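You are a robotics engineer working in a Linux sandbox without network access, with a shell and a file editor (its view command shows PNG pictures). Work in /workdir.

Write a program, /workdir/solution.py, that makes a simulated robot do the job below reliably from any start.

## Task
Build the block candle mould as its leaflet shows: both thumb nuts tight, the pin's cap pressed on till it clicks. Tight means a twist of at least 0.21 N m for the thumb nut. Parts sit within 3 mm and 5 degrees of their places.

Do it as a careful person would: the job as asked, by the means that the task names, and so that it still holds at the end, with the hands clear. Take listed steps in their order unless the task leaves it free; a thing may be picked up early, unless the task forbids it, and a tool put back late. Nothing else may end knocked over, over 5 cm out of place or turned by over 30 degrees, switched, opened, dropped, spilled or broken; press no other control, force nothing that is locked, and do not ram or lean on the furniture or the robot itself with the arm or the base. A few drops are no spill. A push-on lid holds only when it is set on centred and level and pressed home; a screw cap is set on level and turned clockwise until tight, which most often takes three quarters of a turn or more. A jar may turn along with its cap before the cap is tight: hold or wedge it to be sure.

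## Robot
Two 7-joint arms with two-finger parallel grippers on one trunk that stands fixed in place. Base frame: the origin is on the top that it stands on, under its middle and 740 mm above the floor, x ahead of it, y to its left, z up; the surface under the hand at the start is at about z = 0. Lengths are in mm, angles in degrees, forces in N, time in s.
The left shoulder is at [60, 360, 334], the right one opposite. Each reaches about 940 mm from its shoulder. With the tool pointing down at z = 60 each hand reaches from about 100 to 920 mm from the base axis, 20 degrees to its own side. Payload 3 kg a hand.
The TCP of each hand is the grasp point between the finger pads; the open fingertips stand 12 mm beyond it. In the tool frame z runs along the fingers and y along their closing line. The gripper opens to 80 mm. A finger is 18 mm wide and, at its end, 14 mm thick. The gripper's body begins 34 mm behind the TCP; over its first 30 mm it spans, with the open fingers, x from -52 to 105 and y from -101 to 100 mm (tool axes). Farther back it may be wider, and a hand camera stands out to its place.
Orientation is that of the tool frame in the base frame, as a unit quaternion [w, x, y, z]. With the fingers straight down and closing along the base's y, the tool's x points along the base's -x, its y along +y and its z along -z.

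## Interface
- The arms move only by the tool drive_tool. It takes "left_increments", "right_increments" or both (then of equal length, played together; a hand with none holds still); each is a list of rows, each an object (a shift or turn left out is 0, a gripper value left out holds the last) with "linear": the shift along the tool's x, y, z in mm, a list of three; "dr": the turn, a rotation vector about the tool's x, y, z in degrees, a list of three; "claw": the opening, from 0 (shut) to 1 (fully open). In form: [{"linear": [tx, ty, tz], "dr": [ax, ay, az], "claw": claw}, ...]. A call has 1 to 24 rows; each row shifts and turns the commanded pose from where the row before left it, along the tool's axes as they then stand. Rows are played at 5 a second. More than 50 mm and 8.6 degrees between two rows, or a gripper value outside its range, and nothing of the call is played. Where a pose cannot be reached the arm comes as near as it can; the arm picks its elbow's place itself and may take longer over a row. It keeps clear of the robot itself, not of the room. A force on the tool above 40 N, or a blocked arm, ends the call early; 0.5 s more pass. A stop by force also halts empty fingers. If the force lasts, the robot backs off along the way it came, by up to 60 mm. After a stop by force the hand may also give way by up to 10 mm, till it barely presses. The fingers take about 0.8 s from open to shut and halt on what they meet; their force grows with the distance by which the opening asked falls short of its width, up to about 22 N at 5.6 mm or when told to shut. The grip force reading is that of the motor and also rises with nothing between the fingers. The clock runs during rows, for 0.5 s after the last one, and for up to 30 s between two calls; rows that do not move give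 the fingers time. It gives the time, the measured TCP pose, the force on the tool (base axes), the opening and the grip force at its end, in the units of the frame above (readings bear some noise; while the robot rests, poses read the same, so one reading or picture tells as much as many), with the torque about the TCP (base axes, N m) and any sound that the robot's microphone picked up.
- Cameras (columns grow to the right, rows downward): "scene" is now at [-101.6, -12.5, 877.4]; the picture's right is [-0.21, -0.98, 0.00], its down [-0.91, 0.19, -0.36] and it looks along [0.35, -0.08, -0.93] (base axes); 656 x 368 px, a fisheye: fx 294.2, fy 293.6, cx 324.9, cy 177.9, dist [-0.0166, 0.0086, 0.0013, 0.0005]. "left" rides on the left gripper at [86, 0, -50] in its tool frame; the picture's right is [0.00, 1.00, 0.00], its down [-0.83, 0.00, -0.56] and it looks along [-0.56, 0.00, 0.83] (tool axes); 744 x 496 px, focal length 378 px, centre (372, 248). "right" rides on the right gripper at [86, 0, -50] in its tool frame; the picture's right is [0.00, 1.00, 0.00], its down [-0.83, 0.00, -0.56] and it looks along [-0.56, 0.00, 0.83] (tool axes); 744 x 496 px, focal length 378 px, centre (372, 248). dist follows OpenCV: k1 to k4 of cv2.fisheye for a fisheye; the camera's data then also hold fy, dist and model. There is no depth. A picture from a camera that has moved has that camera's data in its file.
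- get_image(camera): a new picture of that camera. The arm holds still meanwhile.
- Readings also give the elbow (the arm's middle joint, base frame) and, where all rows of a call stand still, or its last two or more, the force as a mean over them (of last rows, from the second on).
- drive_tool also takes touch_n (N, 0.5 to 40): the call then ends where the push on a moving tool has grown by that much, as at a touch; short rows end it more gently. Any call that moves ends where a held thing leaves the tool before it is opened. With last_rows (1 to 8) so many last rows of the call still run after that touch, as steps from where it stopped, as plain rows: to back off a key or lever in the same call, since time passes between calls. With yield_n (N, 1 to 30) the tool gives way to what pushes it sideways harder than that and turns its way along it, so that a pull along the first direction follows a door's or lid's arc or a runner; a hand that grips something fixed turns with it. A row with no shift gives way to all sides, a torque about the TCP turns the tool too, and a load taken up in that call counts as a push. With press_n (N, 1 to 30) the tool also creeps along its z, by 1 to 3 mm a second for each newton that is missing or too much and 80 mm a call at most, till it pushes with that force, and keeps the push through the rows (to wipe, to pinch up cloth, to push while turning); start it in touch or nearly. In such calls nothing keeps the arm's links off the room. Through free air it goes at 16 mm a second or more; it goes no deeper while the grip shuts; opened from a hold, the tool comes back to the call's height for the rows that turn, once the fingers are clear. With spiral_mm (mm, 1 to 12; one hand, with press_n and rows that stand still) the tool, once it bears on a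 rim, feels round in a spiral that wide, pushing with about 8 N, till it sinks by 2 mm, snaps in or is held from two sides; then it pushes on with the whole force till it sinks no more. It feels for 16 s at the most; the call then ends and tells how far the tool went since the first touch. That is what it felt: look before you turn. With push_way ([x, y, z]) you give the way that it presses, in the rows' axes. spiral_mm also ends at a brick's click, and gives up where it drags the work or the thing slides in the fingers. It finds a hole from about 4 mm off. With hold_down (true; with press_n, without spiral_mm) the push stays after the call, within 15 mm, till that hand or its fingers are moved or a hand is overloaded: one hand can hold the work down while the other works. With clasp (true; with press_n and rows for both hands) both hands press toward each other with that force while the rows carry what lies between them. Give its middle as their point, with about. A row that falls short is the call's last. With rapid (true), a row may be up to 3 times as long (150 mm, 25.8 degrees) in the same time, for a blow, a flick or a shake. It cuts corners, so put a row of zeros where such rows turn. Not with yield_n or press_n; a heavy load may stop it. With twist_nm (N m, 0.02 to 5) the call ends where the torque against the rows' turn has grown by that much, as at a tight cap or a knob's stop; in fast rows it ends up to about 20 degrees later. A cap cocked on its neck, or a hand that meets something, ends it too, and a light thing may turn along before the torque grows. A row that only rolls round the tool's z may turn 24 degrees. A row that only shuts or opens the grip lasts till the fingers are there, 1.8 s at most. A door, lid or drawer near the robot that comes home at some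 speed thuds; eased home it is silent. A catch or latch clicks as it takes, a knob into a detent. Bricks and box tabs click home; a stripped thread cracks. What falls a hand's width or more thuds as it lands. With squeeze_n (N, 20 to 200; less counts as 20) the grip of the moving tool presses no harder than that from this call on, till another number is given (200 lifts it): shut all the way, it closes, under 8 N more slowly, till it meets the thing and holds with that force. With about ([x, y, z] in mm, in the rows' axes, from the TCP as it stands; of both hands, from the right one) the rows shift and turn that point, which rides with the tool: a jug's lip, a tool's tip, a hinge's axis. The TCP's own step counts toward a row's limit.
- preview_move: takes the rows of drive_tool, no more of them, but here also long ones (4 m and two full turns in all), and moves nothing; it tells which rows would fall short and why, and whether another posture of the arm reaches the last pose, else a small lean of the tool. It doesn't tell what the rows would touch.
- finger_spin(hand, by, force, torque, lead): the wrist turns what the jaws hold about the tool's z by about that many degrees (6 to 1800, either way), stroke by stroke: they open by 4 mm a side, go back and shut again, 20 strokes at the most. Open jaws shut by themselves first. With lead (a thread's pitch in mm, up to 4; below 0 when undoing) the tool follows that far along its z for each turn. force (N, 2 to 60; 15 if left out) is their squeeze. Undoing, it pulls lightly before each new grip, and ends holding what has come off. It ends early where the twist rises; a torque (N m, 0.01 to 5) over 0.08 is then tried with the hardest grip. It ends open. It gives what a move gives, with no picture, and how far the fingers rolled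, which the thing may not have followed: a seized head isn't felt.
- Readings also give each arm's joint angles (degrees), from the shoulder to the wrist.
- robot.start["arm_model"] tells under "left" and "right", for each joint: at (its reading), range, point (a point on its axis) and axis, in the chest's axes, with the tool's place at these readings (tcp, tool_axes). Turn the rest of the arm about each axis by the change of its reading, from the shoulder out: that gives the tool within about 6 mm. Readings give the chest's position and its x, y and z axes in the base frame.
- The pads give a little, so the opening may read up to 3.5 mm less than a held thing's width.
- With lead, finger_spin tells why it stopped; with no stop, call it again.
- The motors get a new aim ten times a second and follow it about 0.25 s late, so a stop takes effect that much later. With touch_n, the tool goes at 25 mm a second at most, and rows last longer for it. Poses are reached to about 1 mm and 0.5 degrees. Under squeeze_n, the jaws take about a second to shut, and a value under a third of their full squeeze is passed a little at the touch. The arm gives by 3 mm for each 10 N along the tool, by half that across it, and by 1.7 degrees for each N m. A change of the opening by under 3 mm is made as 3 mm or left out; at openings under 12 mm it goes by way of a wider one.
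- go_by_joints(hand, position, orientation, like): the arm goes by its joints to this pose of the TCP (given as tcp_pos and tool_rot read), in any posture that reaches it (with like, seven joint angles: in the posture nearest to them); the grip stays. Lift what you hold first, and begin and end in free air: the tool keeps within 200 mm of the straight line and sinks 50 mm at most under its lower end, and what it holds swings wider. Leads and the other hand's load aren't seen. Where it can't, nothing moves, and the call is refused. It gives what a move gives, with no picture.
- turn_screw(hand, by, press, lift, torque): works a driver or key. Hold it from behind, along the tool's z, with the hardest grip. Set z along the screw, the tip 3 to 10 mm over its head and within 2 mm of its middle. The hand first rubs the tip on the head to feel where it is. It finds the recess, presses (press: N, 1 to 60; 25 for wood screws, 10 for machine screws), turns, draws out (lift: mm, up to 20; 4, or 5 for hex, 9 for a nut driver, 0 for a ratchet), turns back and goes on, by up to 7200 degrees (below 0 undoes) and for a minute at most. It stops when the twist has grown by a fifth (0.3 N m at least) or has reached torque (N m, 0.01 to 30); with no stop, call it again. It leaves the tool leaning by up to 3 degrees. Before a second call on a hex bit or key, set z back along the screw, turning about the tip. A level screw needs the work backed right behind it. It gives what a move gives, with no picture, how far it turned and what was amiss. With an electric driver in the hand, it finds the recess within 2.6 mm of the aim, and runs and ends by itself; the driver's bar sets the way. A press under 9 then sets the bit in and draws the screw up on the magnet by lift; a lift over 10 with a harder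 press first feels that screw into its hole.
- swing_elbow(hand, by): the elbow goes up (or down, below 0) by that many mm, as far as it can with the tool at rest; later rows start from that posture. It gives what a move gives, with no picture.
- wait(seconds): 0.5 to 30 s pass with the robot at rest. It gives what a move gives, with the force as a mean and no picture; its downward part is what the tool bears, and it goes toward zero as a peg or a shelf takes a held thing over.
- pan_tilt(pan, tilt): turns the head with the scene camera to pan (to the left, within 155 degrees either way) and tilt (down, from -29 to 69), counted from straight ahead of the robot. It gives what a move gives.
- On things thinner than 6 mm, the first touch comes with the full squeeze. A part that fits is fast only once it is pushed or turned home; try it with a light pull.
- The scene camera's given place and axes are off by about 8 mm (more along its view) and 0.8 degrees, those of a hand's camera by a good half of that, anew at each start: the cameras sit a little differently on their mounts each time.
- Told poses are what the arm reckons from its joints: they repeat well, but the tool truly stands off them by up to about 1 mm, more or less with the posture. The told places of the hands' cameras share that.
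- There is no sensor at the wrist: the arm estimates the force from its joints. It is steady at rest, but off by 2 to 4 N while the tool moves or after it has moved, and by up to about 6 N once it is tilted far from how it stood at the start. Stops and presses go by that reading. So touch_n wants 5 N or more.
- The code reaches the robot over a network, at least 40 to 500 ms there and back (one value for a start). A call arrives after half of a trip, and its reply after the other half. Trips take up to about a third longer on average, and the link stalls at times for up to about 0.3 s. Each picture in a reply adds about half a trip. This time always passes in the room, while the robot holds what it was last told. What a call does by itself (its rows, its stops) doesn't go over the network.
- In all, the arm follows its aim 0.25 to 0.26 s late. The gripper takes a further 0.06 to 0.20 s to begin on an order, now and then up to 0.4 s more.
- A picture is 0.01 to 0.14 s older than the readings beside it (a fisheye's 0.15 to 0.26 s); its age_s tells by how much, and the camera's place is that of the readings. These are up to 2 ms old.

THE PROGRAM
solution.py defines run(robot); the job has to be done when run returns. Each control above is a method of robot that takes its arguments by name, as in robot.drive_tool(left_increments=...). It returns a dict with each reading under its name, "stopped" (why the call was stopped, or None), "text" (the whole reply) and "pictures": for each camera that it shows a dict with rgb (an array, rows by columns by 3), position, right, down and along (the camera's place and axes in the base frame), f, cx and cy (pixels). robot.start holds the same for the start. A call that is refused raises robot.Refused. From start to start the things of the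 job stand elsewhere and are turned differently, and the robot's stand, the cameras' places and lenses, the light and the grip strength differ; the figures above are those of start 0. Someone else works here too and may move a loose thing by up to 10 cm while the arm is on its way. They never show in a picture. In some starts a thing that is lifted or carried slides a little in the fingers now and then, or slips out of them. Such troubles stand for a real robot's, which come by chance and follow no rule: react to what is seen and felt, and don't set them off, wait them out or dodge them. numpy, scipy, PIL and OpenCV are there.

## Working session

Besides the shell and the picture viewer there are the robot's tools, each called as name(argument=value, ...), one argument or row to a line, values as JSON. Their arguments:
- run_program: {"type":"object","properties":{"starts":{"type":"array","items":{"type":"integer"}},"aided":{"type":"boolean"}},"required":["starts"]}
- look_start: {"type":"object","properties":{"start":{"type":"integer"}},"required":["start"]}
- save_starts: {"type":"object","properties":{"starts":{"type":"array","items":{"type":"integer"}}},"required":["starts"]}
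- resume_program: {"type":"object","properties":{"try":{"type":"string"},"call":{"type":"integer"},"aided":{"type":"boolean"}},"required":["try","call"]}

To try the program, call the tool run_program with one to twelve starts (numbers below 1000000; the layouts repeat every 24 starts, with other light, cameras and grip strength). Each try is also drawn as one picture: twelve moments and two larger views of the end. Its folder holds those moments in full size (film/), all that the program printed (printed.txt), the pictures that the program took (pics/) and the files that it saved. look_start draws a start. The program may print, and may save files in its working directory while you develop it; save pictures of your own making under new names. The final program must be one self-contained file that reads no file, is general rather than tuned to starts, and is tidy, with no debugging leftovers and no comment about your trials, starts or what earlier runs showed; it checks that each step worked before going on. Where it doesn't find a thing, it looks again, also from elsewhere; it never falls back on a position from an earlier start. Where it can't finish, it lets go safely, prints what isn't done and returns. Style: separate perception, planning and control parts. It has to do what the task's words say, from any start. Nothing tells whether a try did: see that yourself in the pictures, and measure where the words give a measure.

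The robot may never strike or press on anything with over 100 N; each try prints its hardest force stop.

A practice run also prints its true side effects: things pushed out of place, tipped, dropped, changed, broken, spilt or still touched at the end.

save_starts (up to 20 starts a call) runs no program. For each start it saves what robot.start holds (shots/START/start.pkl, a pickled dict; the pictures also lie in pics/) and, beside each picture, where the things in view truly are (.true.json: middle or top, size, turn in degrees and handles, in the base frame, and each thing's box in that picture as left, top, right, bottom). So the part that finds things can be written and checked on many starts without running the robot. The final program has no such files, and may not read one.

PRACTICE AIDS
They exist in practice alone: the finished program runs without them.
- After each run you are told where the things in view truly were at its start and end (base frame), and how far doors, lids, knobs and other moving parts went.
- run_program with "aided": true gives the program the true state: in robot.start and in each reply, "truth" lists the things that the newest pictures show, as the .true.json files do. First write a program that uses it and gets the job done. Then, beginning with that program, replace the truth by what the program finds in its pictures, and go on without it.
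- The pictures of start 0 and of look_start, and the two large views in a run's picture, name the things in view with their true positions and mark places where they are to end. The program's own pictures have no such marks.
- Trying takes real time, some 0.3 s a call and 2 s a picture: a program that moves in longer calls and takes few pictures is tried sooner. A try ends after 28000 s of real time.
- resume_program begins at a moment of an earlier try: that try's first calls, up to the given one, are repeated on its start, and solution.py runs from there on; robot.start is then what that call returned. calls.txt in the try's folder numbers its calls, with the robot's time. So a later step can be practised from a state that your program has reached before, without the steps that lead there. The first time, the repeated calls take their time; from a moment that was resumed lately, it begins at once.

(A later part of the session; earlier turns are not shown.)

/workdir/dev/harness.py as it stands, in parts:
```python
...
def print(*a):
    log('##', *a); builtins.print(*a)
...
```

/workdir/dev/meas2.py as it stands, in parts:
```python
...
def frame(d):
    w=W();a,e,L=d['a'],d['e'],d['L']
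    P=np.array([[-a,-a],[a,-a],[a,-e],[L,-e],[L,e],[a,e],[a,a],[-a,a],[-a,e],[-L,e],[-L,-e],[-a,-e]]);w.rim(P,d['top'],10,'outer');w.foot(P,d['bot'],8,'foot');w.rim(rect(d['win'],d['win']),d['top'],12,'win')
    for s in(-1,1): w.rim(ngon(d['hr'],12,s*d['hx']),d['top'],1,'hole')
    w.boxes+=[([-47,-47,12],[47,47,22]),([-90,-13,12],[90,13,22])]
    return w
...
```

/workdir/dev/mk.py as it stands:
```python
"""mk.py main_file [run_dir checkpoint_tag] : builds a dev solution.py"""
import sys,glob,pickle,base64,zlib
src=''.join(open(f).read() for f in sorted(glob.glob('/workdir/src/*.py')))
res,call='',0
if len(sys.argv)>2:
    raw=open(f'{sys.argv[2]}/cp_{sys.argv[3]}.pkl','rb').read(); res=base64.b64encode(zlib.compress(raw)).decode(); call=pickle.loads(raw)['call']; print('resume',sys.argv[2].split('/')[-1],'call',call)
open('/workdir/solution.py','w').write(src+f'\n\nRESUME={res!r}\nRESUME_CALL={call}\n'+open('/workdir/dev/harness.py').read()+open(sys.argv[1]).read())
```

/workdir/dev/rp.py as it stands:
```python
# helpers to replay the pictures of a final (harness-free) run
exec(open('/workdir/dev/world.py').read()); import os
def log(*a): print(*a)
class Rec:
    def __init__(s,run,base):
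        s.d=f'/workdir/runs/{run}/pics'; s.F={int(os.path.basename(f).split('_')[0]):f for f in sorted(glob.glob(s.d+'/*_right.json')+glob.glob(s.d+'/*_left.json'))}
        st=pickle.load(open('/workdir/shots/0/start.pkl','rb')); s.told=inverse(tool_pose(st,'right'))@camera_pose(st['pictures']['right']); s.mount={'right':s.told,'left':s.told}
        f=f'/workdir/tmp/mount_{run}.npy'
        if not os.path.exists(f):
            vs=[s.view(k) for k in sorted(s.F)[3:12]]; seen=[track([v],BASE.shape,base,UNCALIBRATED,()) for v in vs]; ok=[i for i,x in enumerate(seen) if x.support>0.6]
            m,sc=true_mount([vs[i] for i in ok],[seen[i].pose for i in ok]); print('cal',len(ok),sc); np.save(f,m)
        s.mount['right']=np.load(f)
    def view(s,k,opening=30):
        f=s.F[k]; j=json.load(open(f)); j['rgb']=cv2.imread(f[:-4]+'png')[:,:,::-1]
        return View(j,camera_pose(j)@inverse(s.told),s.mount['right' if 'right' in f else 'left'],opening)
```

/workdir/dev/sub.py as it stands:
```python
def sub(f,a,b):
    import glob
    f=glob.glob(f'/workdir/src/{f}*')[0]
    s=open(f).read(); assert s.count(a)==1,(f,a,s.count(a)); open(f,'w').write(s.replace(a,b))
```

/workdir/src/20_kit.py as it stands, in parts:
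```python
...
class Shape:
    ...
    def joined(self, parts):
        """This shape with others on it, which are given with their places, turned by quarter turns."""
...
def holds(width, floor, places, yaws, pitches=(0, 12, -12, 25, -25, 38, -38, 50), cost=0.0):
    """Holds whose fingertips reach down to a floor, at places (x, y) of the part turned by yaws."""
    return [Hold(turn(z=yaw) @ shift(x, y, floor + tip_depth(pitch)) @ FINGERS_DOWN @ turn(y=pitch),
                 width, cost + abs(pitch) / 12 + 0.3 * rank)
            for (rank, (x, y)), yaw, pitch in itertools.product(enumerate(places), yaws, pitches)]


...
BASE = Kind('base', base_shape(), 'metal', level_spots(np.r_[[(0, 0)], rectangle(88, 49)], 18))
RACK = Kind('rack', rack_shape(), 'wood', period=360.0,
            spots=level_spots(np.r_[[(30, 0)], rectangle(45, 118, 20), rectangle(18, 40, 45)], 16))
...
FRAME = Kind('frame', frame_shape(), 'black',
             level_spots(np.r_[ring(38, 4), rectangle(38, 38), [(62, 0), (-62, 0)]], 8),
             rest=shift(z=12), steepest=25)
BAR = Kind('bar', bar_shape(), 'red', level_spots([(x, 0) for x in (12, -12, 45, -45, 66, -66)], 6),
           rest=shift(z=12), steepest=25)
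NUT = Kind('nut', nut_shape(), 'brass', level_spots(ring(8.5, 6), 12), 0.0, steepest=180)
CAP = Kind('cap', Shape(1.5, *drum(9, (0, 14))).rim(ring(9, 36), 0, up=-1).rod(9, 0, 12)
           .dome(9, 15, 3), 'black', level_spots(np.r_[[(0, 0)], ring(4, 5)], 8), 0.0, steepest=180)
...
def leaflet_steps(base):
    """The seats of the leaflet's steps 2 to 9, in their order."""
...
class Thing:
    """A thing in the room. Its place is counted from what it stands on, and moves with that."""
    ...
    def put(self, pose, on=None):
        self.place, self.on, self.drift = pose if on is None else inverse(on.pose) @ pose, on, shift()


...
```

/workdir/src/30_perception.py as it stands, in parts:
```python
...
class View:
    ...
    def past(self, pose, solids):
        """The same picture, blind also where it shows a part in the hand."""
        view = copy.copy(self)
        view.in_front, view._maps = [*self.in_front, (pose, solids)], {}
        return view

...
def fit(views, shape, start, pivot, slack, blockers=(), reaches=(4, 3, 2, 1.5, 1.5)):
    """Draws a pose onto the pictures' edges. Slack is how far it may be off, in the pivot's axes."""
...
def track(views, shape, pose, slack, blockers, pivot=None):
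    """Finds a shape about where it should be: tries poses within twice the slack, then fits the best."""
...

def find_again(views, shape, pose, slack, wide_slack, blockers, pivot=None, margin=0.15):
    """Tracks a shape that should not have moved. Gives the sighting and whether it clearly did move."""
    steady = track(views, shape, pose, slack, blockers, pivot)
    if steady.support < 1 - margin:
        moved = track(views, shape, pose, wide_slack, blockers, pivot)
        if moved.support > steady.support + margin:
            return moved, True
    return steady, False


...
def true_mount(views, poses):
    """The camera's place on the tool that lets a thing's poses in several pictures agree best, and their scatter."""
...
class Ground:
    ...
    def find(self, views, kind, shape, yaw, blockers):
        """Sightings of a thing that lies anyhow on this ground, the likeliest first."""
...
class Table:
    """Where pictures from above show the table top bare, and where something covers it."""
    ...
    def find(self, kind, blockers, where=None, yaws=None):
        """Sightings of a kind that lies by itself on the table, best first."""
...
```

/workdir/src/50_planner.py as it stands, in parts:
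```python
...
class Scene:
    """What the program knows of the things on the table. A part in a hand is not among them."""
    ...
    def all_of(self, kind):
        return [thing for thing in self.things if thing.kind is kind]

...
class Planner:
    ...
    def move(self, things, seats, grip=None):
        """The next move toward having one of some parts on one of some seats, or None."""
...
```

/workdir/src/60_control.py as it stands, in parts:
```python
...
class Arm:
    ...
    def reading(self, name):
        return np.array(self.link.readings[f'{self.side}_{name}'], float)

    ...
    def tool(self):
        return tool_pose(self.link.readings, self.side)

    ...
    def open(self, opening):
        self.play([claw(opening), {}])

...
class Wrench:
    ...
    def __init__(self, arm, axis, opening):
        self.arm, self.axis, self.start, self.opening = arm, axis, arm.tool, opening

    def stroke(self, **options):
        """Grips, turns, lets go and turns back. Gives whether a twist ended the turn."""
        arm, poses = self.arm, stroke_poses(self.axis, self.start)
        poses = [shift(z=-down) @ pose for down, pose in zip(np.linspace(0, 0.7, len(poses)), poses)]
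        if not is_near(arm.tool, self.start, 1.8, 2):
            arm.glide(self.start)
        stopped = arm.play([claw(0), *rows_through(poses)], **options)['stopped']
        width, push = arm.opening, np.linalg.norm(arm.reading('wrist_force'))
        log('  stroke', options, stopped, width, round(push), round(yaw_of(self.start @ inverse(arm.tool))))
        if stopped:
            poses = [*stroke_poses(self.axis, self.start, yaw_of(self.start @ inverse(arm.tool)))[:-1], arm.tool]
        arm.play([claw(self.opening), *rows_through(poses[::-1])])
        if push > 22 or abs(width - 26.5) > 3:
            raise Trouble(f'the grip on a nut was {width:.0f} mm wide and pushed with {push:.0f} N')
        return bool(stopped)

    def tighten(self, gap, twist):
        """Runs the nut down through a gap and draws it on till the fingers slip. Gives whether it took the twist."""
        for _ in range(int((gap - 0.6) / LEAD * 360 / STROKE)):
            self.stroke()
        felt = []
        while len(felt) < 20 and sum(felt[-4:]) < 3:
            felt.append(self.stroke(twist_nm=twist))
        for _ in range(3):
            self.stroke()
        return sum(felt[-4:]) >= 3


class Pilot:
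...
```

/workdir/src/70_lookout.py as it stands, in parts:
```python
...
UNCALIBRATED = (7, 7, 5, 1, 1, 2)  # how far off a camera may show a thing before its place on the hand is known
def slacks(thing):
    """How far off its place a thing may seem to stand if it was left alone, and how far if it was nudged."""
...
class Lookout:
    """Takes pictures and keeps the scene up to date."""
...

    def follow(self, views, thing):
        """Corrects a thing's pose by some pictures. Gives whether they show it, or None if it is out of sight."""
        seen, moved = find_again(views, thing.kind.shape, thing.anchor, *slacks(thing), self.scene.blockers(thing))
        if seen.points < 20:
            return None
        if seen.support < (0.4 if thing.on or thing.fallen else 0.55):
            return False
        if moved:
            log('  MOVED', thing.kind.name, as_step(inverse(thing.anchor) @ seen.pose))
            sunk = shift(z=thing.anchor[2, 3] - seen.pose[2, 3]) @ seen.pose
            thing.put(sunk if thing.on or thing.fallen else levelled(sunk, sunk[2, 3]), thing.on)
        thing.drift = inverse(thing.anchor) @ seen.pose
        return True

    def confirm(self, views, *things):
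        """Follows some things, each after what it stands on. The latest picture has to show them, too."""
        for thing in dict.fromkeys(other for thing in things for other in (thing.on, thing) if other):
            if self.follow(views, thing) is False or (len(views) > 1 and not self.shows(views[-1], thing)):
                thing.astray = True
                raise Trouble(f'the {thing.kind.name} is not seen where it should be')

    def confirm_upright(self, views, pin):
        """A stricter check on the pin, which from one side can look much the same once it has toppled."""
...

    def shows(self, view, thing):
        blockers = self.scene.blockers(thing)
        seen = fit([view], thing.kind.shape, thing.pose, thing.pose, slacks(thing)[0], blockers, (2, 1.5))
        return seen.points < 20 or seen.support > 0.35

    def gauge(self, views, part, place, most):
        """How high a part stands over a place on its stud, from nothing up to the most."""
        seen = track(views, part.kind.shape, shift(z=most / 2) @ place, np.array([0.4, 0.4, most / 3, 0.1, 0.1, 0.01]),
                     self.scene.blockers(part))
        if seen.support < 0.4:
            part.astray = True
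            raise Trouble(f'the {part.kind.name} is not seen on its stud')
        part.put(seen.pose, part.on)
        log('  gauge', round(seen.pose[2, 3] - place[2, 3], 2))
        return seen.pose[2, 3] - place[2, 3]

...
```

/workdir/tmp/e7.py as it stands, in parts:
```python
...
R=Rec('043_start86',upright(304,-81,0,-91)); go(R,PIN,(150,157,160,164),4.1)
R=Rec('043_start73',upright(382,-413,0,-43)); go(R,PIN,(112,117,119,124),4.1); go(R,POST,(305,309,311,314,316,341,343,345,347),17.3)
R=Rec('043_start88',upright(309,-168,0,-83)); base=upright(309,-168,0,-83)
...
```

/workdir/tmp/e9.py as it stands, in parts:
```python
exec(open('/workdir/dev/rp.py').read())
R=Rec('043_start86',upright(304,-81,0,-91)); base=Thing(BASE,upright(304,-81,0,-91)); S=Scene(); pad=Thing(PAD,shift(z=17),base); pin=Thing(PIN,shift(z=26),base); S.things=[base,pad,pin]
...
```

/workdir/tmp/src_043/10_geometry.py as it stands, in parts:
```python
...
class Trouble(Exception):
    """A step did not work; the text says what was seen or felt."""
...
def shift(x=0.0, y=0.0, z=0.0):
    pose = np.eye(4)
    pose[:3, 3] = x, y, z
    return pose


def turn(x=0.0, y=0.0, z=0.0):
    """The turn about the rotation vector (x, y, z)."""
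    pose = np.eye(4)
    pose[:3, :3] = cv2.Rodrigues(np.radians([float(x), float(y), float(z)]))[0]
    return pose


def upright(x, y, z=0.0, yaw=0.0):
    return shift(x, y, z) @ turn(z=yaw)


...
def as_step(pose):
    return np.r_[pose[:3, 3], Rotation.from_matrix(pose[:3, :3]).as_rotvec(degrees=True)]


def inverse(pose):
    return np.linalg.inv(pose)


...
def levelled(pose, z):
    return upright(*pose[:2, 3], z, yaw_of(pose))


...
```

View /workdir/tmp/m.png

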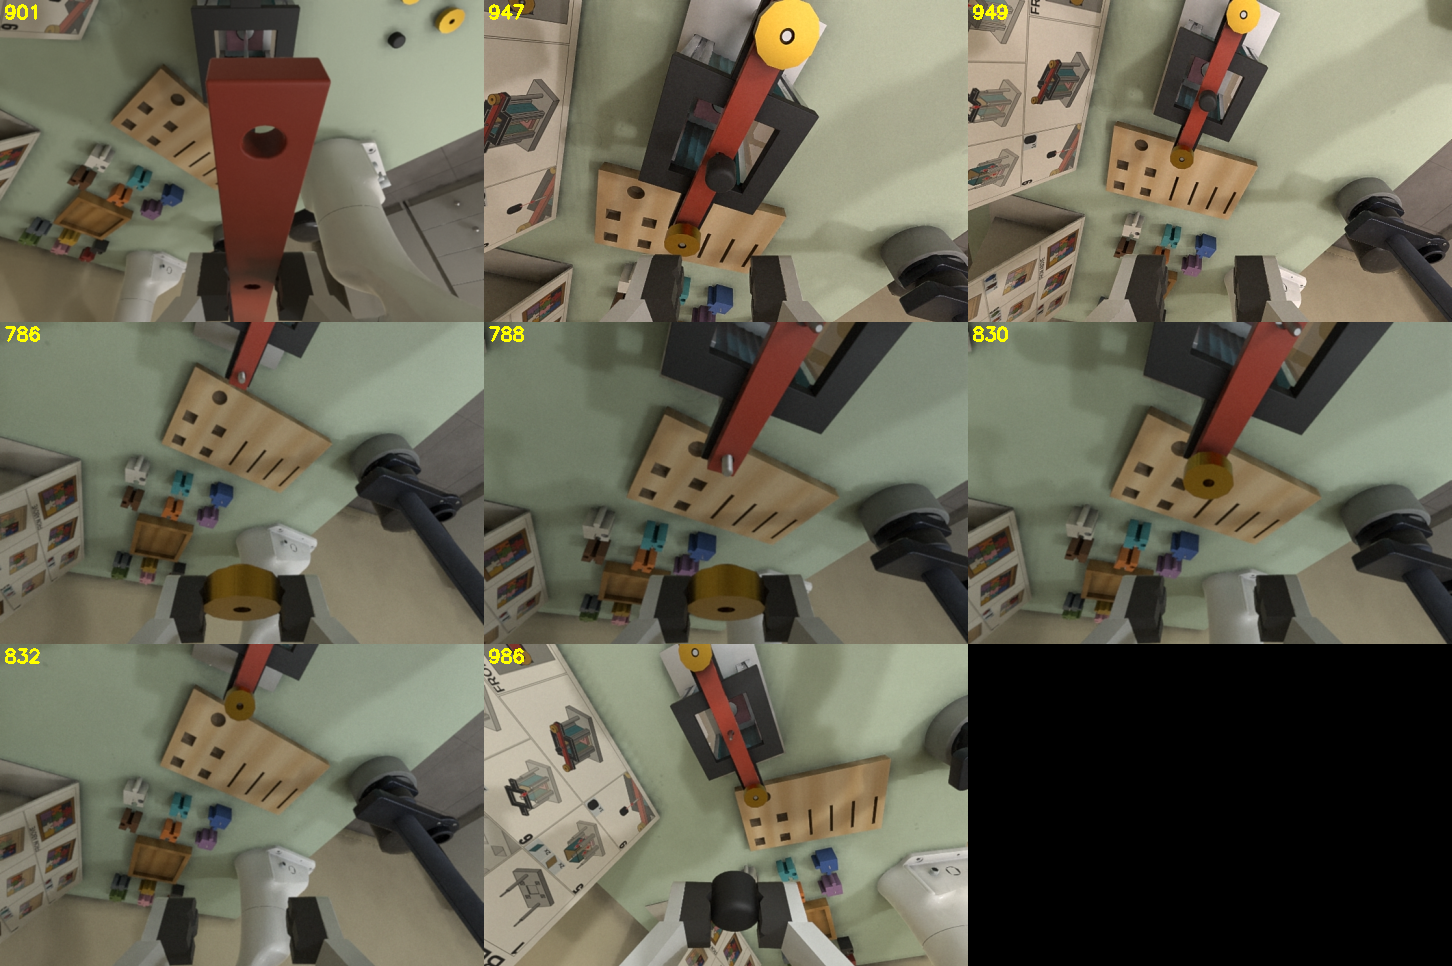

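```bash
cd /workdir; cat dev/sub.py; python3 - <<'EOF'
exec(open('/workdir/dev/sub.py').read())
sub('70','''        """Follows some things, each after what it stands on. The latest picture has to show them, too."""
        for thing in dict.fromkeys(other for thing in things for other in (thing.on, thing) if other):
            if self.follow(views, thing) is False or (len(views) > 1 and not self.shows(views[-1], thing)):
                thing.astray = True
                raise Trouble(f'the {thing.kind.name} is not seen where it should be')
''','''        """Follows some things, each after what it stands on. The latest picture has to show them, too."""
        for thing in dict.fromkeys(other for thing in things for other in (thing.on, thing) if other):
            lost = self.follow(views, thing) is False or (len(views) > 1 and not self.shows(views[-1], thing))
            if lost and not self.shows_frame_on(views[-1], thing):
                thing.astray = True
                raise Trouble(f'the {thing.kind.name} is not seen where it should be')
''')
sub('70','''    def shows(self, view, thing):
        blockers = self.scene.blockers(thing)
        seen = fit([view], thing.kind.shape, thing.pose, thing.pose, slacks(thing)[0], blockers, (2, 1.5))
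        return seen.points < 20 or seen.support > 0.35
''','''    def glance(self, view, thing):
        """How well a picture fits a thing right where it is thought to be."""
        blockers = self.scene.blockers(thing)
        return fit([view], thing.kind.shape, thing.pose, thing.pose, slacks(thing)[0], blockers, (2, 1.5))

    def shows(self, view, thing):
        seen = self.glance(view, thing)
        return seen.points < 20 or seen.support > 0.35

    def shows_frame_on(self, view, thing):
        """The frame hides most of the base, but where it is seen in its place, the base is in its place, too."""
        sightings = [self.glance(view, frame) for frame in self.scene.all_of(FRAME) if frame.on is thing]
        return any(seen.points >= 30 and seen.support > 0.55 for seen in sightings)
''')
sub('60','''        self.arm, self.axis, self.start, self.opening = arm, axis, arm.tool, opening
''','''        self.arm, self.axis, self.start, self.opening = arm, axis, arm.tool, opening
        self.push = 0.0  # the force on the hand at the end of the last turn
''')
sub('60',"width, push = arm.opening, np.linalg.norm(arm.reading('wrist_force'))","width, self.push = arm.opening, np.linalg.norm(arm.reading('wrist_force'))")
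sub('60',"round(push),","round(self.push),")
sub('60','''        if push > 22 or abs(width - 26.5) > 3:
            raise Trouble(f'the grip on a nut was {width:.0f} mm wide and pushed with {push:.0f} N')''','''        if self.push > 22 or abs(width - 26.5) > 3:
            raise Trouble(f'the grip on a nut was {width:.0f} mm wide and pushed with {self.push:.0f} N')''')
sub('60','''        for _ in range(3):
            self.stroke()
        return''','''        for _ in range(3):
            self.stroke()
            if self.push > 10:  # the fingers roll off the nut, and would drag the mould along
                break
        return''')
EOF
cat > tmp/e10.py <<'EOF'
exec(open('/workdir/dev/rp.py').read())
def left_cal(R):
    vs=[R.view(k) for k in sorted(R.F)[2:4]]; vs=[v for v in [R.view(k) for k in sorted(R.F) if 'right' in R.F[k]][1:3]]
    rack=levelled(Table(vs).find(RACK,())[0].pose,0)
    ks=[k for k in sorted(R.F) if 'left' in R.F[k] and k>0][:9]; vs=[R.view(k) for k in ks]
    best=None
    for shape,pose in ((RACK.shape,rack),):
        seen=[track([v],shape,pose,UNCALIBRATED,()) for v in vs]; ok=[i for i,x in enumerate(seen) if x.support>0.6]
        m,sc=true_mount([vs[i] for i in ok],[seen[i].pose for i in ok]); print('left cal',len(ok),sc); R.mount['left']=m
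for run,b,ks,over in (('043_start73',upright(382,-413,0,-43),[901],905),('043_start74',upright(385,-112,0,91),[947,949],953),('043_start83',upright(319,-158,0,-88),[786,788,830,832,986],793)):
    R=Rec(run,b)
    if run!='043_start73': left_cal(R)
    base=Thing(BASE,b); S=Scene(); seats=leaflet_steps(base); S.things=[base]+[Thing(s.kind,s.place,base) for s in seats if s.kind not in (NUT,CAP) and not (s.kind is BAR and run[-2:]=='73')]
    Lk=Lookout(S,None,None); frame=S.all_of(FRAME)[0]
    ov=[R.view(k) for k in sorted(R.F) if k>over][1:5]
    s=track(ov,BASE.shape,b,slacks(base)[1],S.blockers(base)); base.put(s.pose); print(run,'base',round(s.support,2)); print(Lk.follow(ov,frame),as_step(frame.drift).round(1))
    for k in ks:
        v=R.view(k)
        if k==901: v=v.past(v.tool@inverse(BAR.holds[0].pose),BAR.shape.solids)
        g=Lk.glance(v,base); f=Lk.glance(v,frame); out=[]
        for d in (2,4,8,20):
            w=[]
            for a in range(0,360,45):
                base.drift=turn(z=a)@shift(d)@turn(z=-a); q=Lk.glance(v,frame); w.append(q.support*(q.points>=30))
            out.append(round(max(w),2))
        base.drift=shift()
        print(k,'base',round(g.support,2),g.points,'frame',round(f.support,2),f.points,'shifted max',out)
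EOF
OMP_NUM_THREADS=1 python3 tmp/e10.py
```

```text
def sub(f,a,b):
    import glob
    f=glob.glob(f'/workdir/src/{f}*')[0]
    s=open(f).read(); assert s.count(a)==1,(f,a,s.count(a)); open(f,'w').write(s.replace(a,b))
043_start73 base 0.29
False [0. 0. 0. 0. 0. 0.]
901 base 0.42 12 frame 0.62 115 shifted max [np.float64(0.65), np.float64(0.46), np.float64(0.44), np.float64(0.49)]
cal 9 0.3435072460729604
left cal 9 0.12983121828679126
043_start74 base 0.78
True [ 0.7 -0.2  0.1  0.7  0.1  0.1]
947 base 0.53 64 frame 0.64 262 shifted max [np.float64(0.65), np.float64(0.44), np.float64(0.42), np.float64(0.31)]
949 base 0.81 132 frame 0.67 262 shifted max [np.float64(0.82), np.float64(0.54), np.float64(0.53), np.float64(0.46)]
cal 9 0.4082989754664289
left cal 9 0.21354798119086812
043_start83 base 0.82
True [-0.4  0.4  0.1 -0.1 -0.1  0.2]
786 base 0.47 43 frame 0.54 46 shifted max [np.float64(0.98), np.float64(0.76), np.float64(0.38), np.float64(0.3)]
788 base 0.42 33 frame 0.24 130 shifted max [np.float64(0.64), np.float64(0.48), np.float64(0.28), np.float64(0.22)]
830 base 0.33 33 frame 0.27 133 shifted max [np.float64(0.56), np.float64(0.45), np.float64(0.28), np.float64(0.23)]
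832 base 0.55 42 frame 0.46 48 shifted max [np.float64(0.86), np.float64(0.51), np.float64(0.44), np.float64(0.35)]
986 base 0.69 130 frame 0.85 237 shifted max [np.float64(0.88), np.float64(0.72), np.float64(0.65), np.float64(0.53)]
```

```bash
cd /workdir; cat > tmp/e10b.py <<'EOF'
exec(open('/workdir/tmp/e10.py').read().split('for run,b')[0])
for run,b,ks,over in (('043_start73',upright(382,-413,0,-43),[[901]],905),('043_start74',upright(385,-112,0,91),[[949,947]],953),('043_start83',upright(319,-158,0,-88),[[786],[786,788],[832,830],[986]],793)):
    R=Rec(run,b)
    if run!='043_start73': left_cal(R)
    base=Thing(BASE,b); S=Scene(); seats=leaflet_steps(base); S.things=[base]+[Thing(s.kind,s.place,base) for s in seats if s.kind not in (NUT,CAP) and not (s.kind is BAR and run[-2:]=='73')]
    Lk=Lookout(S,None,None); frame=S.all_of(FRAME)[0]
    ov=[R.view(k) for k in sorted(R.F) if k>over][1:5]
    if run[-2:]!='73':
        s=track(ov,BASE.shape,b,slacks(base)[1],S.blockers(base)); base.put(s.pose); Lk.follow(ov,frame)
    b0=base.pose
    for kk in ks:
        vs=[R.view(k) for k in kk]
        if kk==[901]: vs=[v.past(v.tool@inverse(h.pose),BAR.shape.solids) for v in vs for h in BAR.holds if abs(h.pose[0,3])==14 and h.cost<0.5 and (v.mount[:3,3]@inverse(h.pose)[:3,3])>-1e9][:4]; vs=vs[:1]
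        J=BASE.shape.joined([(FRAME.shape,frame.place@frame.drift)]*1)
        J3=copy.copy(J); e=FRAME.shape.edges@(frame.place@frame.drift)[:3,:3].T; e[:,0]+=(frame.place@frame.drift)[:3,3]; J3.edges=np.concatenate([BASE.shape.edges,e])
        for nm,sh in (('base',BASE.shape),('J',J),('J3',J3)):
            base.put(b0); s,m=find_again(vs,sh,base.anchor,*slacks(base),S.blockers(base)); out=[]
            for d in (15,30):
                w=[]
                for a in range(0,360,90):
                    base.put(b0@turn(z=a)@shift(d)@turn(z=-a)); q,_=find_again(vs,sh,base.anchor,*slacks(base),S.blockers(base)); w.append(q.support*(q.points>=20))
                out.append(round(float(max(w)),2))
            print(kk,nm,round(s.support,2),s.points,m,as_step(inverse(b0)@s.pose).round(1),out)
EOF
OMP_NUM_THREADS=1 python3 tmp/e10b.py
```

```text
[901] base 0.83 6 False [ 0.   0.6  0.  -0.   0.  -0. ] [0.12, 0.61]
[901] J 0.62 47 False [-0.5  2.1 -0.2 -0.  -0.   0. ] [0.39, 0.48]
[901] J3 0.64 125 False [-0.6  2.2 -0.5 -0.  -0.   0.1] [0.51, 0.4]
left cal 9 0.12983121828679126
[949, 947] base 0.76 193 False [ 1.2 -0.8 -0.6  0.   0.   0.3] [0.5, 0.46]
[949, 947] J 0.77 321 False [ 1.1 -0.8 -1.4 -0.   0.   0.3] [0.51, 0.44]
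[949, 947] J3 0.82 584 False [ 1.1 -0.7 -1.5 -0.   0.   0.4] [0.52, 0.43]
left cal 9 0.21354798119086812
[786] base 0.83 42 False [-0.3 -1.7  0.3  0.   0.   0. ] [0.39, 0.52]
[786] J 0.88 57 False [-0.2 -1.6  0.2 -0.   0.   0. ] [0.5, 0.4]
[786] J3 0.9 90 False [-0.3 -1.6  0.1 -0.   0.   0. ] [0.41, 0.44]
[786, 788] base 0.72 75 False [-0.2 -1.6  0.2 -0.  -0.   0. ] [0.3, 0.37]
[786, 788] J 0.75 123 False [-0.5 -1.7 -1.  -0.   0.   0. ] [0.26, 0.21]
[786, 788] J3 0.79 228 False [-0.7 -2.1 -1.6 -0.   0.  -0.1] [0.44, 0.27]
[832, 830] base 0.32 71 False [ 1.4 -0.9 -0.3 -0.  -0.   0. ] [0.26, 0.3]
[832, 830] J 0.56 124 False [-0.5 -1.6 -0.8 -0.   0.   0.1] [0.34, 0.17]
[832, 830] J3 0.63 229 False [-0.5 -1.9 -1.4 -0.   0.  -0. ] [0.37, 0.4]
[986] base 0.68 130 False [ 0.8 -0.9 -0.3  0.  -0.   0. ] [0.48, 0.51]
[986] J 0.74 208 False [ 0.2 -0.9  0.1 -0.   0.   0. ] [0.54, 0.53]
[986] J3 0.82 367 False [-0.1 -0.8 -0.3 -0.   0.   0. ] [0.76, 0.48]
```

```bash
cd /workdir; python3 - <<'EOF'
exec(open('/workdir/dev/sub.py').read())
sub('70','''            lost = self.follow(views, thing) is False or (len(views) > 1 and not self.shows(views[-1], thing))
            if lost and not self.shows_frame_on(views[-1], thing):
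''','''            if self.follow(views, thing) is False or (len(views) > 1 and not self.shows(views[-1], thing)):
''')
s=open('src/70_lookout.py').read()
a=s.index('    def glance('); b=s.index('    def gauge(')
s=s[:a]+'''    def shows(self, view, thing):
        sightings = (fit([view], shape, thing.pose, thing.pose, slacks(thing)[0], self.scene.blockers(thing), (2, 1.5))
                     for shape in self.shapes_of(thing))
        return any(seen.points < 20 or seen.support > 0.35 for seen in sightings)

'''+s[b:]
open('src/70_lookout.py','w').write(s)
sub('70','''    def follow(self, views, thing):
        """Corrects a thing's pose by some pictures. Gives whether they show it, or None if it is out of sight."""
        seen, moved = find_again(views, thing.kind.shape, thing.anchor, *slacks(thing), self.scene.blockers(thing))
        if seen.points < 20:
            return None
        if seen.support < (0.4 if thing.on or thing.fallen else 0.55):
            return False
''','''    def shapes_of(self, thing):
        """A thing's own shape and then, as the frame hides most of the base, its shape with the frame on it."""
        shape, frames = thing.kind.shape, [frame for frame in self.scene.all_of(FRAME) if frame.on is thing]
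        return [shape, *(shape.joined([(FRAME.shape, frame.place)]) for frame in frames)]

    def follow(self, views, thing):
        """Corrects a thing's pose by some pictures. Gives whether they show it, or None if it is out of sight."""
        for shape in self.shapes_of(thing):
            seen, moved = find_again(views, shape, thing.anchor, *slacks(thing), self.scene.blockers(thing))
            if seen.points < 20:
                return None
            if seen.support >= (0.4 if thing.on or thing.fallen else 0.55):
                break
        else:
            return False
''')
sub('30','''def find_again(views, shape, pose, slack, wide_slack, blockers, pivot=None, margin=0.15):
    """Tracks a shape that should not have moved. Gives the sighting and whether it clearly did move."""
    steady = track(views, shape, pose, slack, blockers, pivot)
    if steady.support < 1 - margin:
        moved = track(views, shape, pose, wide_slack, blockers, pivot)
        if moved.support > steady.support + margin:
''','''def find_again(views, shape, pose, slack, wide_slack, blockers):
    """Tracks a shape that should not have moved. Gives the sighting and whether it clearly did move."""
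    steady = track(views, shape, pose, slack, blockers)
    if steady.support < 0.85:
        moved = track(views, shape, pose, wide_slack, blockers)
        if moved.support > steady.support + 0.15:
''')
EOF
grep -n find_again src/*.py; python3 dev/final.py; cat dev/t_plan.py | head -40; cat src/40_arm_model.py
```

```text
src/30_perception.py:257:def find_again(views, shape, pose, slack, wide_slack, blockers):
src/70_lookout.py:144:            seen, moved = find_again(views, shape, thing.anchor, *slacks(thing), self.scene.blockers(thing))
2549 lines
exec(open('/workdir/dev/world.py').read())
import os; LIM=float(os.environ.get("LIM",999))
def show(m): return f'{m.bring.side[0]}{-pitch_of(m.hold) or ""}'+(f'd{m.drop}' if m.drop else '')+f'({m.cost:.0f})'
def acc(P,*a):
    try: r=P.access(*a); return f'{r[1].side[0]}{-pitch_of(r[0])}({r[1].cost:.0f})'
    except Trouble: return 'NONE'
for s in map(int,sys.argv[1:]):
    S,P=world(s); base=S.all_of(BASE)[0]; row=f'{s:2d}'; t=time.time(); steps=leaflet_steps(base)
    step=next((x for x in [p-base.pose[:3,3] for p in P.elbow_room(base)] if np.linalg.norm(x)<LIM and acc(P,base,base.pose,BASE.holds,lambda w:between(w,shift(*x)@w,10))!="NONE"),None)
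    if step is not None: row+=f' slide {step.round()} '+acc(P,base,base.pose,BASE.holds,lambda w:between(w,shift(*step)@w,10)); base.put(shift(*step)@base.pose)
    for kind in (NUT,CAP):
        seats=[x for x in steps if x.kind is kind]; filled=steps[:steps.index(seats[0])]
        for th in S.all_of(kind):
            if not P.direct(th,seats,None,filled):
                m=P.relay(th,seats,None,filled); row+=f' early {kind.name}:'+(show(m) if m else 'NONE')
                if m: th.put(m.seat.pose@m.twin)
    for seat in steps:
        ths=[x for x in S.all_of(seat.kind) if x.on is not base]; row+=f' {seat.kind.name[:2]}:'
        for k in range(3):
            m=P.move(ths[:1] if seat.kind is POST else ths,[seat])
            if not m: row+='NONE'; th=ths[0]; break
            row+=show(m); th=m.thing
            if m.seat is seat: break
            th.put(m.seat.pose@m.twin,m.seat.on); row+='>'
        th.place,th.on=seat.place,base
        if seat.kind is NUT:
            row+="+"+acc(P,th,shift(z=-THREAD)@seat.pose,NUT.holds,lambda w:stroke_poses(seat.pose,w)[1:])
        if seat.kind is CAP: row+='+'+acc(P,th,seat.pose,CAP_PUSHES)
    print(row,round(time.time()-t),flush=True)


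# ================================================================================================
# Planning
# ================================================================================================

class ArmModel:
    """Kinematics and rough bulk of one arm. A posture is a row of seven joint readings."""

    # Per joint: the twist and the side step from the joint before, then the step along the axis.
    LINKS = np.array([turn(x=twist) @ shift(aside, 0, along) for twist, aside, along in (
        (0, 0, 0), (-90, 0, 0), (90, 0, 316), (90, 82.5, 0), (-90, -82.5, 384), (90, 0, 0), (90, 88, 207))])
    ZERO = np.array([0, 0, 0, 0, 0, 180, 180.0])
    # Balls (x, y, z, radius) around the pedestal and each link, with the berth that the robot gives itself.
    # The last link is the tool.
    BALLS = (
        ((7, 11, -294, 87), (-76, -5, -287, 85), (5, 4, -227, 94), (61, -15, -330, 59)),
        ((1, -2, -161, 63), (-6, -25, -119, 65), (-11, -30, -25, 60), (0, -68, 0, 64)),
        ((-2, -21, 82, 63), (-4, -41, 47, 68), (1, -102, 23, 63), (3, -160, -2, 61)),
        ((0, 0, -95, 60), (42, 35, -42, 64), (83, 55, 0, 62)),
        ((0, 0, 55, 58), (-40, 35, 30, 58), (-83, 95, 0, 58)),
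        ((0, 0, -230, 56), (0, 45, -180, 44), (0, 75, -125, 36), (0, 85, -65, 38), (0, 75, 0, 52)),
        ((-8, 2, 6, 42), (31, 20, 11, 43), (85, 30, 2, 54), (88, -8, 3, 53), (75, 52, -2, 52)),
        ((-12, 4, -142, 43), (18, 5, -145, 46), (-12, 73, -112, 33), (93, 3, -67, 26), (57, -3, -89, 17),
         (-31, -1, -49, 32), (-21, 2, -83, 40), (2, -72, -98, 39), (14, 91, -83, 18),
         *((0, y, -52, 31) for y in (-82, 82)), *((0, y, z, 28) for y in (-41, 0, 41) for z in (-54, -89)),
         (0, -49, 9, 18), (0, 49, 9, 18)),
    )
    LINK_OF = np.concatenate([[k] * len(balls) for k, balls in enumerate(BALLS)])
    RADII = np.array([ball[3] for balls in BALLS for ball in balls], float)
    MAST = np.array([(-29, -10, 26, 53), (16, 11, 32, 30), (16, -11, 32, 30), (1, 0, 76, 28), (-24, -9, 84, 35),
                     *((-17 - 0.17 * z, 0, 130 + z, 22) for z in range(0, 480, 30)),
                     *((-95, 0, z, 34) for z in range(610, 800, 45)), (-130, 0, 880, 97)], float)

    def __init__(self, told, chest):
        self.shoulder = np.array(told['point'][0]) + chest
        self.limits = np.array(told['range'], float)
        side = np.sign(told['axis'][0][2])
        self.sense = np.array([side, 1, side, -1, side, -1, side])
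        self.centres = [np.c_[np.array(balls)[:, :3], np.ones(len(balls))].T for balls in self.BALLS]
        for centres, across in zip(self.centres, (1, 1, 2, 1, 2, 1, 2, 1)):  # the left arm mirrors the right one
            centres[across] *= side

    @classmethod
    def _link(cls, k, angles):
        spin = np.zeros(np.shape(angles) + (4, 4))
        spin[..., 0, 0] = spin[..., 1, 1] = np.cos(angles)
        spin[..., 1, 0] = np.sin(angles)
        spin[..., 0, 1] = -spin[..., 1, 0]
        spin[..., 2, 2] = spin[..., 3, 3] = 1
        return cls.LINKS[k] @ spin

    def frames(self, postures):
        """The frames of the pedestal and the seven links, for rows of postures."""
        links = self._link(slice(7), np.radians(np.atleast_2d(postures) * self.sense + self.ZERO))
        frames = np.empty((8, len(links), 4, 4))
        frames[0] = shift(*self.shoulder)
        for k in range(7):
            frames[k + 1] = frames[k] @ links[:, k]
        return frames

    def balls(self, postures):
        placed = [(frame @ centres)[:, :3] for frame, centres in zip(self.frames(postures), self.centres)]
        return np.concatenate(placed, axis=2).transpose(0, 2, 1)

    def postures(self, pose, spacing=2.5):
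        """The postures within the joint limits that reach a pose, for a sweep of the last joint."""
        last = np.radians(np.arange(*self.limits[6], spacing) * self.sense[6] + self.ZERO[6])
        wrist = pose @ inverse(self._link(6, last))
        seen = (inverse(wrist) @ np.r_[self.shoulder, 1])[:, :3]
        upper, lower = np.hypot(316, 82.5), np.hypot(384, 82.5)
        with np.errstate(invalid='ignore', divide='ignore'):
            bend = np.arccos(((seen ** 2).sum(1) - upper ** 2 - lower ** 2) / (2 * upper * lower))
            elbow = -bend - np.arctan2(82.5, 316) - np.arctan2(82.5, 384)
            along = inverse(self._link(3, np.nan_to_num(elbow)) @ self._link(4, 0.0)) @ [0, 0, -316, 1]
            roll = np.arcsin(seen[:, 2] / along[:, 0])
        found = []
        for fifth in (roll, np.pi - roll):
            sixth = (np.arctan2(along[:, 2], along[:, 0] * np.cos(fifth))
                     - np.arctan2(seen[:, 1], seen[:, 0]))
            forearm = self._link(3, elbow) @ self._link(4, fifth) @ self._link(5, sixth)
            ball = wrist[:, :3, :3] @ forearm[:, :3, :3].transpose(0, 2, 1)
            for sign in (1, -1):
                found.append(np.c_[np.arctan2(sign * ball[:, 1, 2], sign * ball[:, 0, 2]),
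                                   sign * np.arccos(np.clip(ball[:, 2, 2], -1, 1)),
                                   np.arctan2(sign * ball[:, 2, 1], -sign * ball[:, 2, 0]),
                                   elbow, fifth, sixth, last])
        middle = self.limits.mean(axis=1)
        found = (np.degrees(np.concatenate(found)) - self.ZERO) * self.sense
        found = (found - middle + 180) % 360 - 180 + middle
        return found[self.slack(found).min(axis=1) >= 0]

    def jacobians(self, postures):
        """The tool's poses, and how they move with each joint: mm per radian, and radians times 200."""
        frames = self.frames(postures)[1:]
        axes, levers = frames[..., :3, 2].T * self.sense, (frames[-1, :, :3, 3] - frames[..., :3, 3]).T
        moves = axes[[1, 2, 0]] * levers[[2, 0, 1]] - axes[[2, 0, 1]] * levers[[1, 2, 0]]
        return frames[-1], np.concatenate([moves, 200 * axes]).transpose(1, 0, 2)

    def follow(self, postures, poses):
        """The postures that lead through close poses with the least motion; not a number where none does."""
        chain = []
        for pose in poses:
            for _ in range(2):
                now, jacobians = self.jacobians(np.where(np.isnan(postures), 0, postures))
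                spin = pose[:3, :3] @ now[:, :3, :3].transpose(0, 2, 1)
                spin = (spin - spin.transpose(0, 2, 1))[:, [2, 0, 1], [1, 2, 0]]
                error = np.hstack([pose[:3, 3] - now[:, :3, 3], 100 * spin])
                across = jacobians.transpose(0, 2, 1)
                change = across @ np.linalg.solve(jacobians @ across + np.eye(6), error[..., None])
                postures = postures + np.degrees(change[..., 0])
            postures = np.where(np.abs(error).max(axis=1, keepdims=True) < 5, postures, np.nan)
            chain.append(postures)
        return np.array(chain)

    def slack(self, postures):
        """How far each joint is from its nearer limit."""
        return np.minimum(postures - self.limits[:, 0], self.limits[:, 1] - postures)

    @staticmethod
    def _gap(centres, radii, others, other_radii):
        squares = (centres ** 2).sum(axis=2)[:, :, None] + (others ** 2).sum(axis=2)[:, None]
        spans = np.sqrt(np.abs(squares - 2 * centres @ others.transpose(0, 2, 1)))
        return (spans - (radii[:, None] + other_radii)).reshape(len(spans), -1).min(axis=1)

    def own_gap(self, balls):
        """The least gap between the far links and the arm's own near links or the mast."""
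        far, near = np.arange(len(self.RADII)) >= np.argmax(self.LINK_OF == 5) + 2, self.LINK_OF <= 2
        moving = self.LINK_OF >= 3
        return np.minimum(self._gap(balls[:, far], self.RADII[far], balls[:, near], self.RADII[near]),
                          self._gap(balls[:, moving], self.RADII[moving], self.MAST[None, :, :3], self.MAST[:, 3]))

    def gap_to_arm(self, balls, other):
        return self._gap(balls, self.RADII, other, self.RADII)
```

```bash
cd /workdir; cat dev/m_all.py; cat dev/sum.sh; (OMP_NUM_THREADS=1 timeout 550 python3 dev/t_plan.py 4 15 16 20 > tmp/p1.txt 2>&1 & OMP_NUM_THREADS=1 timeout 550 python3 dev/t_plan.py 2 11 14 19 22 7 > tmp/p2.txt 2>&1; wait); cat tmp/p1.txt tmp/p2.txt
```

```text
def dev_main(b, st):
    b.build()
#!/bin/bash
# sum.sh run_prefix : one line per move, only with anything unusual
for d in /workdir/runs/$1*; do echo "== $(basename $d)"; python3 - $d/log.txt <<'P'
import sys,re
out=[];cur=None
for l in open(sys.argv[1]):
    l=re.sub(r' +',' ',l.rstrip()).replace('[ ','[').replace(' ]',']')
    if l.startswith('MOVE '):
        m=re.match(r'MOVE (.*) (left|right) at .* lean (\d+) drop (\d+) cost ([\d.]+) to .* (\w+)$',l)
        out.append(f"{m[1][:4]}:{m[2][0]}{m[3] if m[3]!='0' else ''}{'d'+m[4] if m[4]!='0' else ''}({float(m[5]):.0f}){'' if m[6]=='base' else '>'+m[6]}")
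    elif l.startswith(' probe'):
        if float(l.split()[-1])>1.3: out.append('p'+l.split()[-1])
    elif l.startswith(' down'):
        if abs(float(l.split()[-1]))>1.5: out.append('dn'+l.split()[-1])
    elif l.startswith((' sits',' SLID',' SPIRAL',' MOVED')):
        v=[float(x) for x in re.search(r'\[(.*)\]',l)[1].split()]
        if max(map(abs,v))>1.5 or 'SPIRAL' in l: out.append(l.split('[')[0].strip()+str([round(x,1) for x in v]).replace(',',''))
    elif l.startswith('## Trouble') and 'fall short' in l: out.append('REF')
    elif l.startswith(('##','cpu')): out.append('{'+l[:110].replace('## ','')+'}')
    elif l.startswith((' SEEK','calibrated','INJECT')): out.append('<'+l.strip()[:120].replace('calibrated ','')+'>') if not l.startswith('cal') or float(l.split()[3])>0.4 else 0
    elif l.startswith('ACCESS'): out.append('A:'+l[7]+''.join(l.split()[2:3]))
print(' '.join(out))
P
done
 4 slide [ 42. -14.   0.] r40(0) early nut:r-24(19) pa:r(7)>r30(3) pi:r(2) po:l(4) po:r12(7) po:r(1) po:r(1) fl:r12d17(3) fl:r25d17(4) sm:r25d22(4) sm:r38d17(5) fr:r(1) ba:r(2) nu:r(2)+r12(1) nu:r12(2)+r12(0) ca:r(2)+r0(1) 93
15 slide [ 42. -14.   0.] r-28(0) pa:r-24(24)>r30(4) pi:r(2) po:r12(2) po:l12(4) po:r(1) po:r(1) fl:r12d17(3) fl:rd17(2) sm:r12d17(3) sm:r12d17(3) fr:r(1) ba:r(1) nu:r(1)+r0(1) nu:r12(2)+r25(0) ca:r(2)+r0(1) 76
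16 pa:r30(4) pi:r(2) po:r(2) po:l(2) po:r(1) po:r(1) fl:ld17(3) fl:rd17(1) sm:r12d17(3) sm:rd17(1) fr:r(1) ba:r(2) nu:r(0)+r0(1) nu:l(4)+l0(0) ca:r(2)+r0(1) 41
20 slide [ 35. -28.   0.] r40(0) early nut:r12(5) pa:r30(4) pi:r12(2) po:r(2) po:l12(4) po:r12(3) po:r(1) fl:r25d22(4) fl:r25d17(3) sm:l-12d17(4) sm:r-38d17(5) fr:r(1) ba:r(2) nu:r(0)+r0(0) nu:r25(3)+r38(1) ca:r-12(3)+r-20(0) 60
 2 pa:r30(5) pi:r(0) po:r(1) po:r(0) po:r(1) po:r(1) fl:rd17(1) fl:rd17(1) sm:rd17(1) sm:rd17(1) fr:r(1) ba:l(2) nu:l(2)+r0(0) nu:r-12(2)+r0(0) ca:l(3)+r0(0) 78
11 pa:r30(4) pi:r(1) po:r(1) po:l(2) po:r(1) po:r(1) fl:rd17(2) fl:rd17(1) sm:r12d17(2) sm:rd17(1) fr:r(1) ba:r(2) nu:l(4)+r0(0) nu:l-12(5)+l0(0) ca:r(1)+r0(1) 63
14 pa:r30(4) pi:r(0) po:r(1) po:r(1) po:r(1) po:r(0) fl:rd17(1) fl:rd17(1) sm:rd17(1) sm:rd17(1) fr:r(1) ba:r(1) nu:l(2)+r0(0) nu:l-12(6)+r12(1) ca:l(2)+r0(0) 68
19 pa:r30(5) pi:r(0) po:r(1) po:r(1) po:r(1) po:r(1) fl:rd17(1) fl:rd17(1) sm:rd17(1) sm:rd17(1) fr:r(1) ba:r(3) nu:r25(3)+r0(1) nu:l(4)+r0(0) ca:l(2)+r0(0) 69
22 pa:r30(3) pi:r(1) po:r(1) po:r(1) po:r12(2) po:l(2) fl:rd17(2) fl:rd17(3) sm:rd17(1) sm:r12d17(3) fr:r(1) ba:r(2) nu:l(2)+l0(0) nu:l-12(5)+r0(0) ca:r(2)+r0(1) 42
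 7 pa:r-15(14)>r30(3) pi:r(2) po:l(3) po:r(1) po:r(1) po:l(2) fl:rd17(1) fl:r12d17(3) sm:rd17(3) sm:rd17(2) fr:r(1) ba:l(3) nu:l(4)+l0(0) nu:r38(5)+r0(0) ca:r(2)+r0(2) 80
```

```bash
cd /workdir
python3 dev/mk.py dev/m_all.py; python3 -c "import ast;ast.parse(open('solution.py').read())"; wc -l solution.py; ls runs | tail -5
```

```text
2668 solution.py
043_start91
044_start86
045_start88
046_start88
047_start73
```

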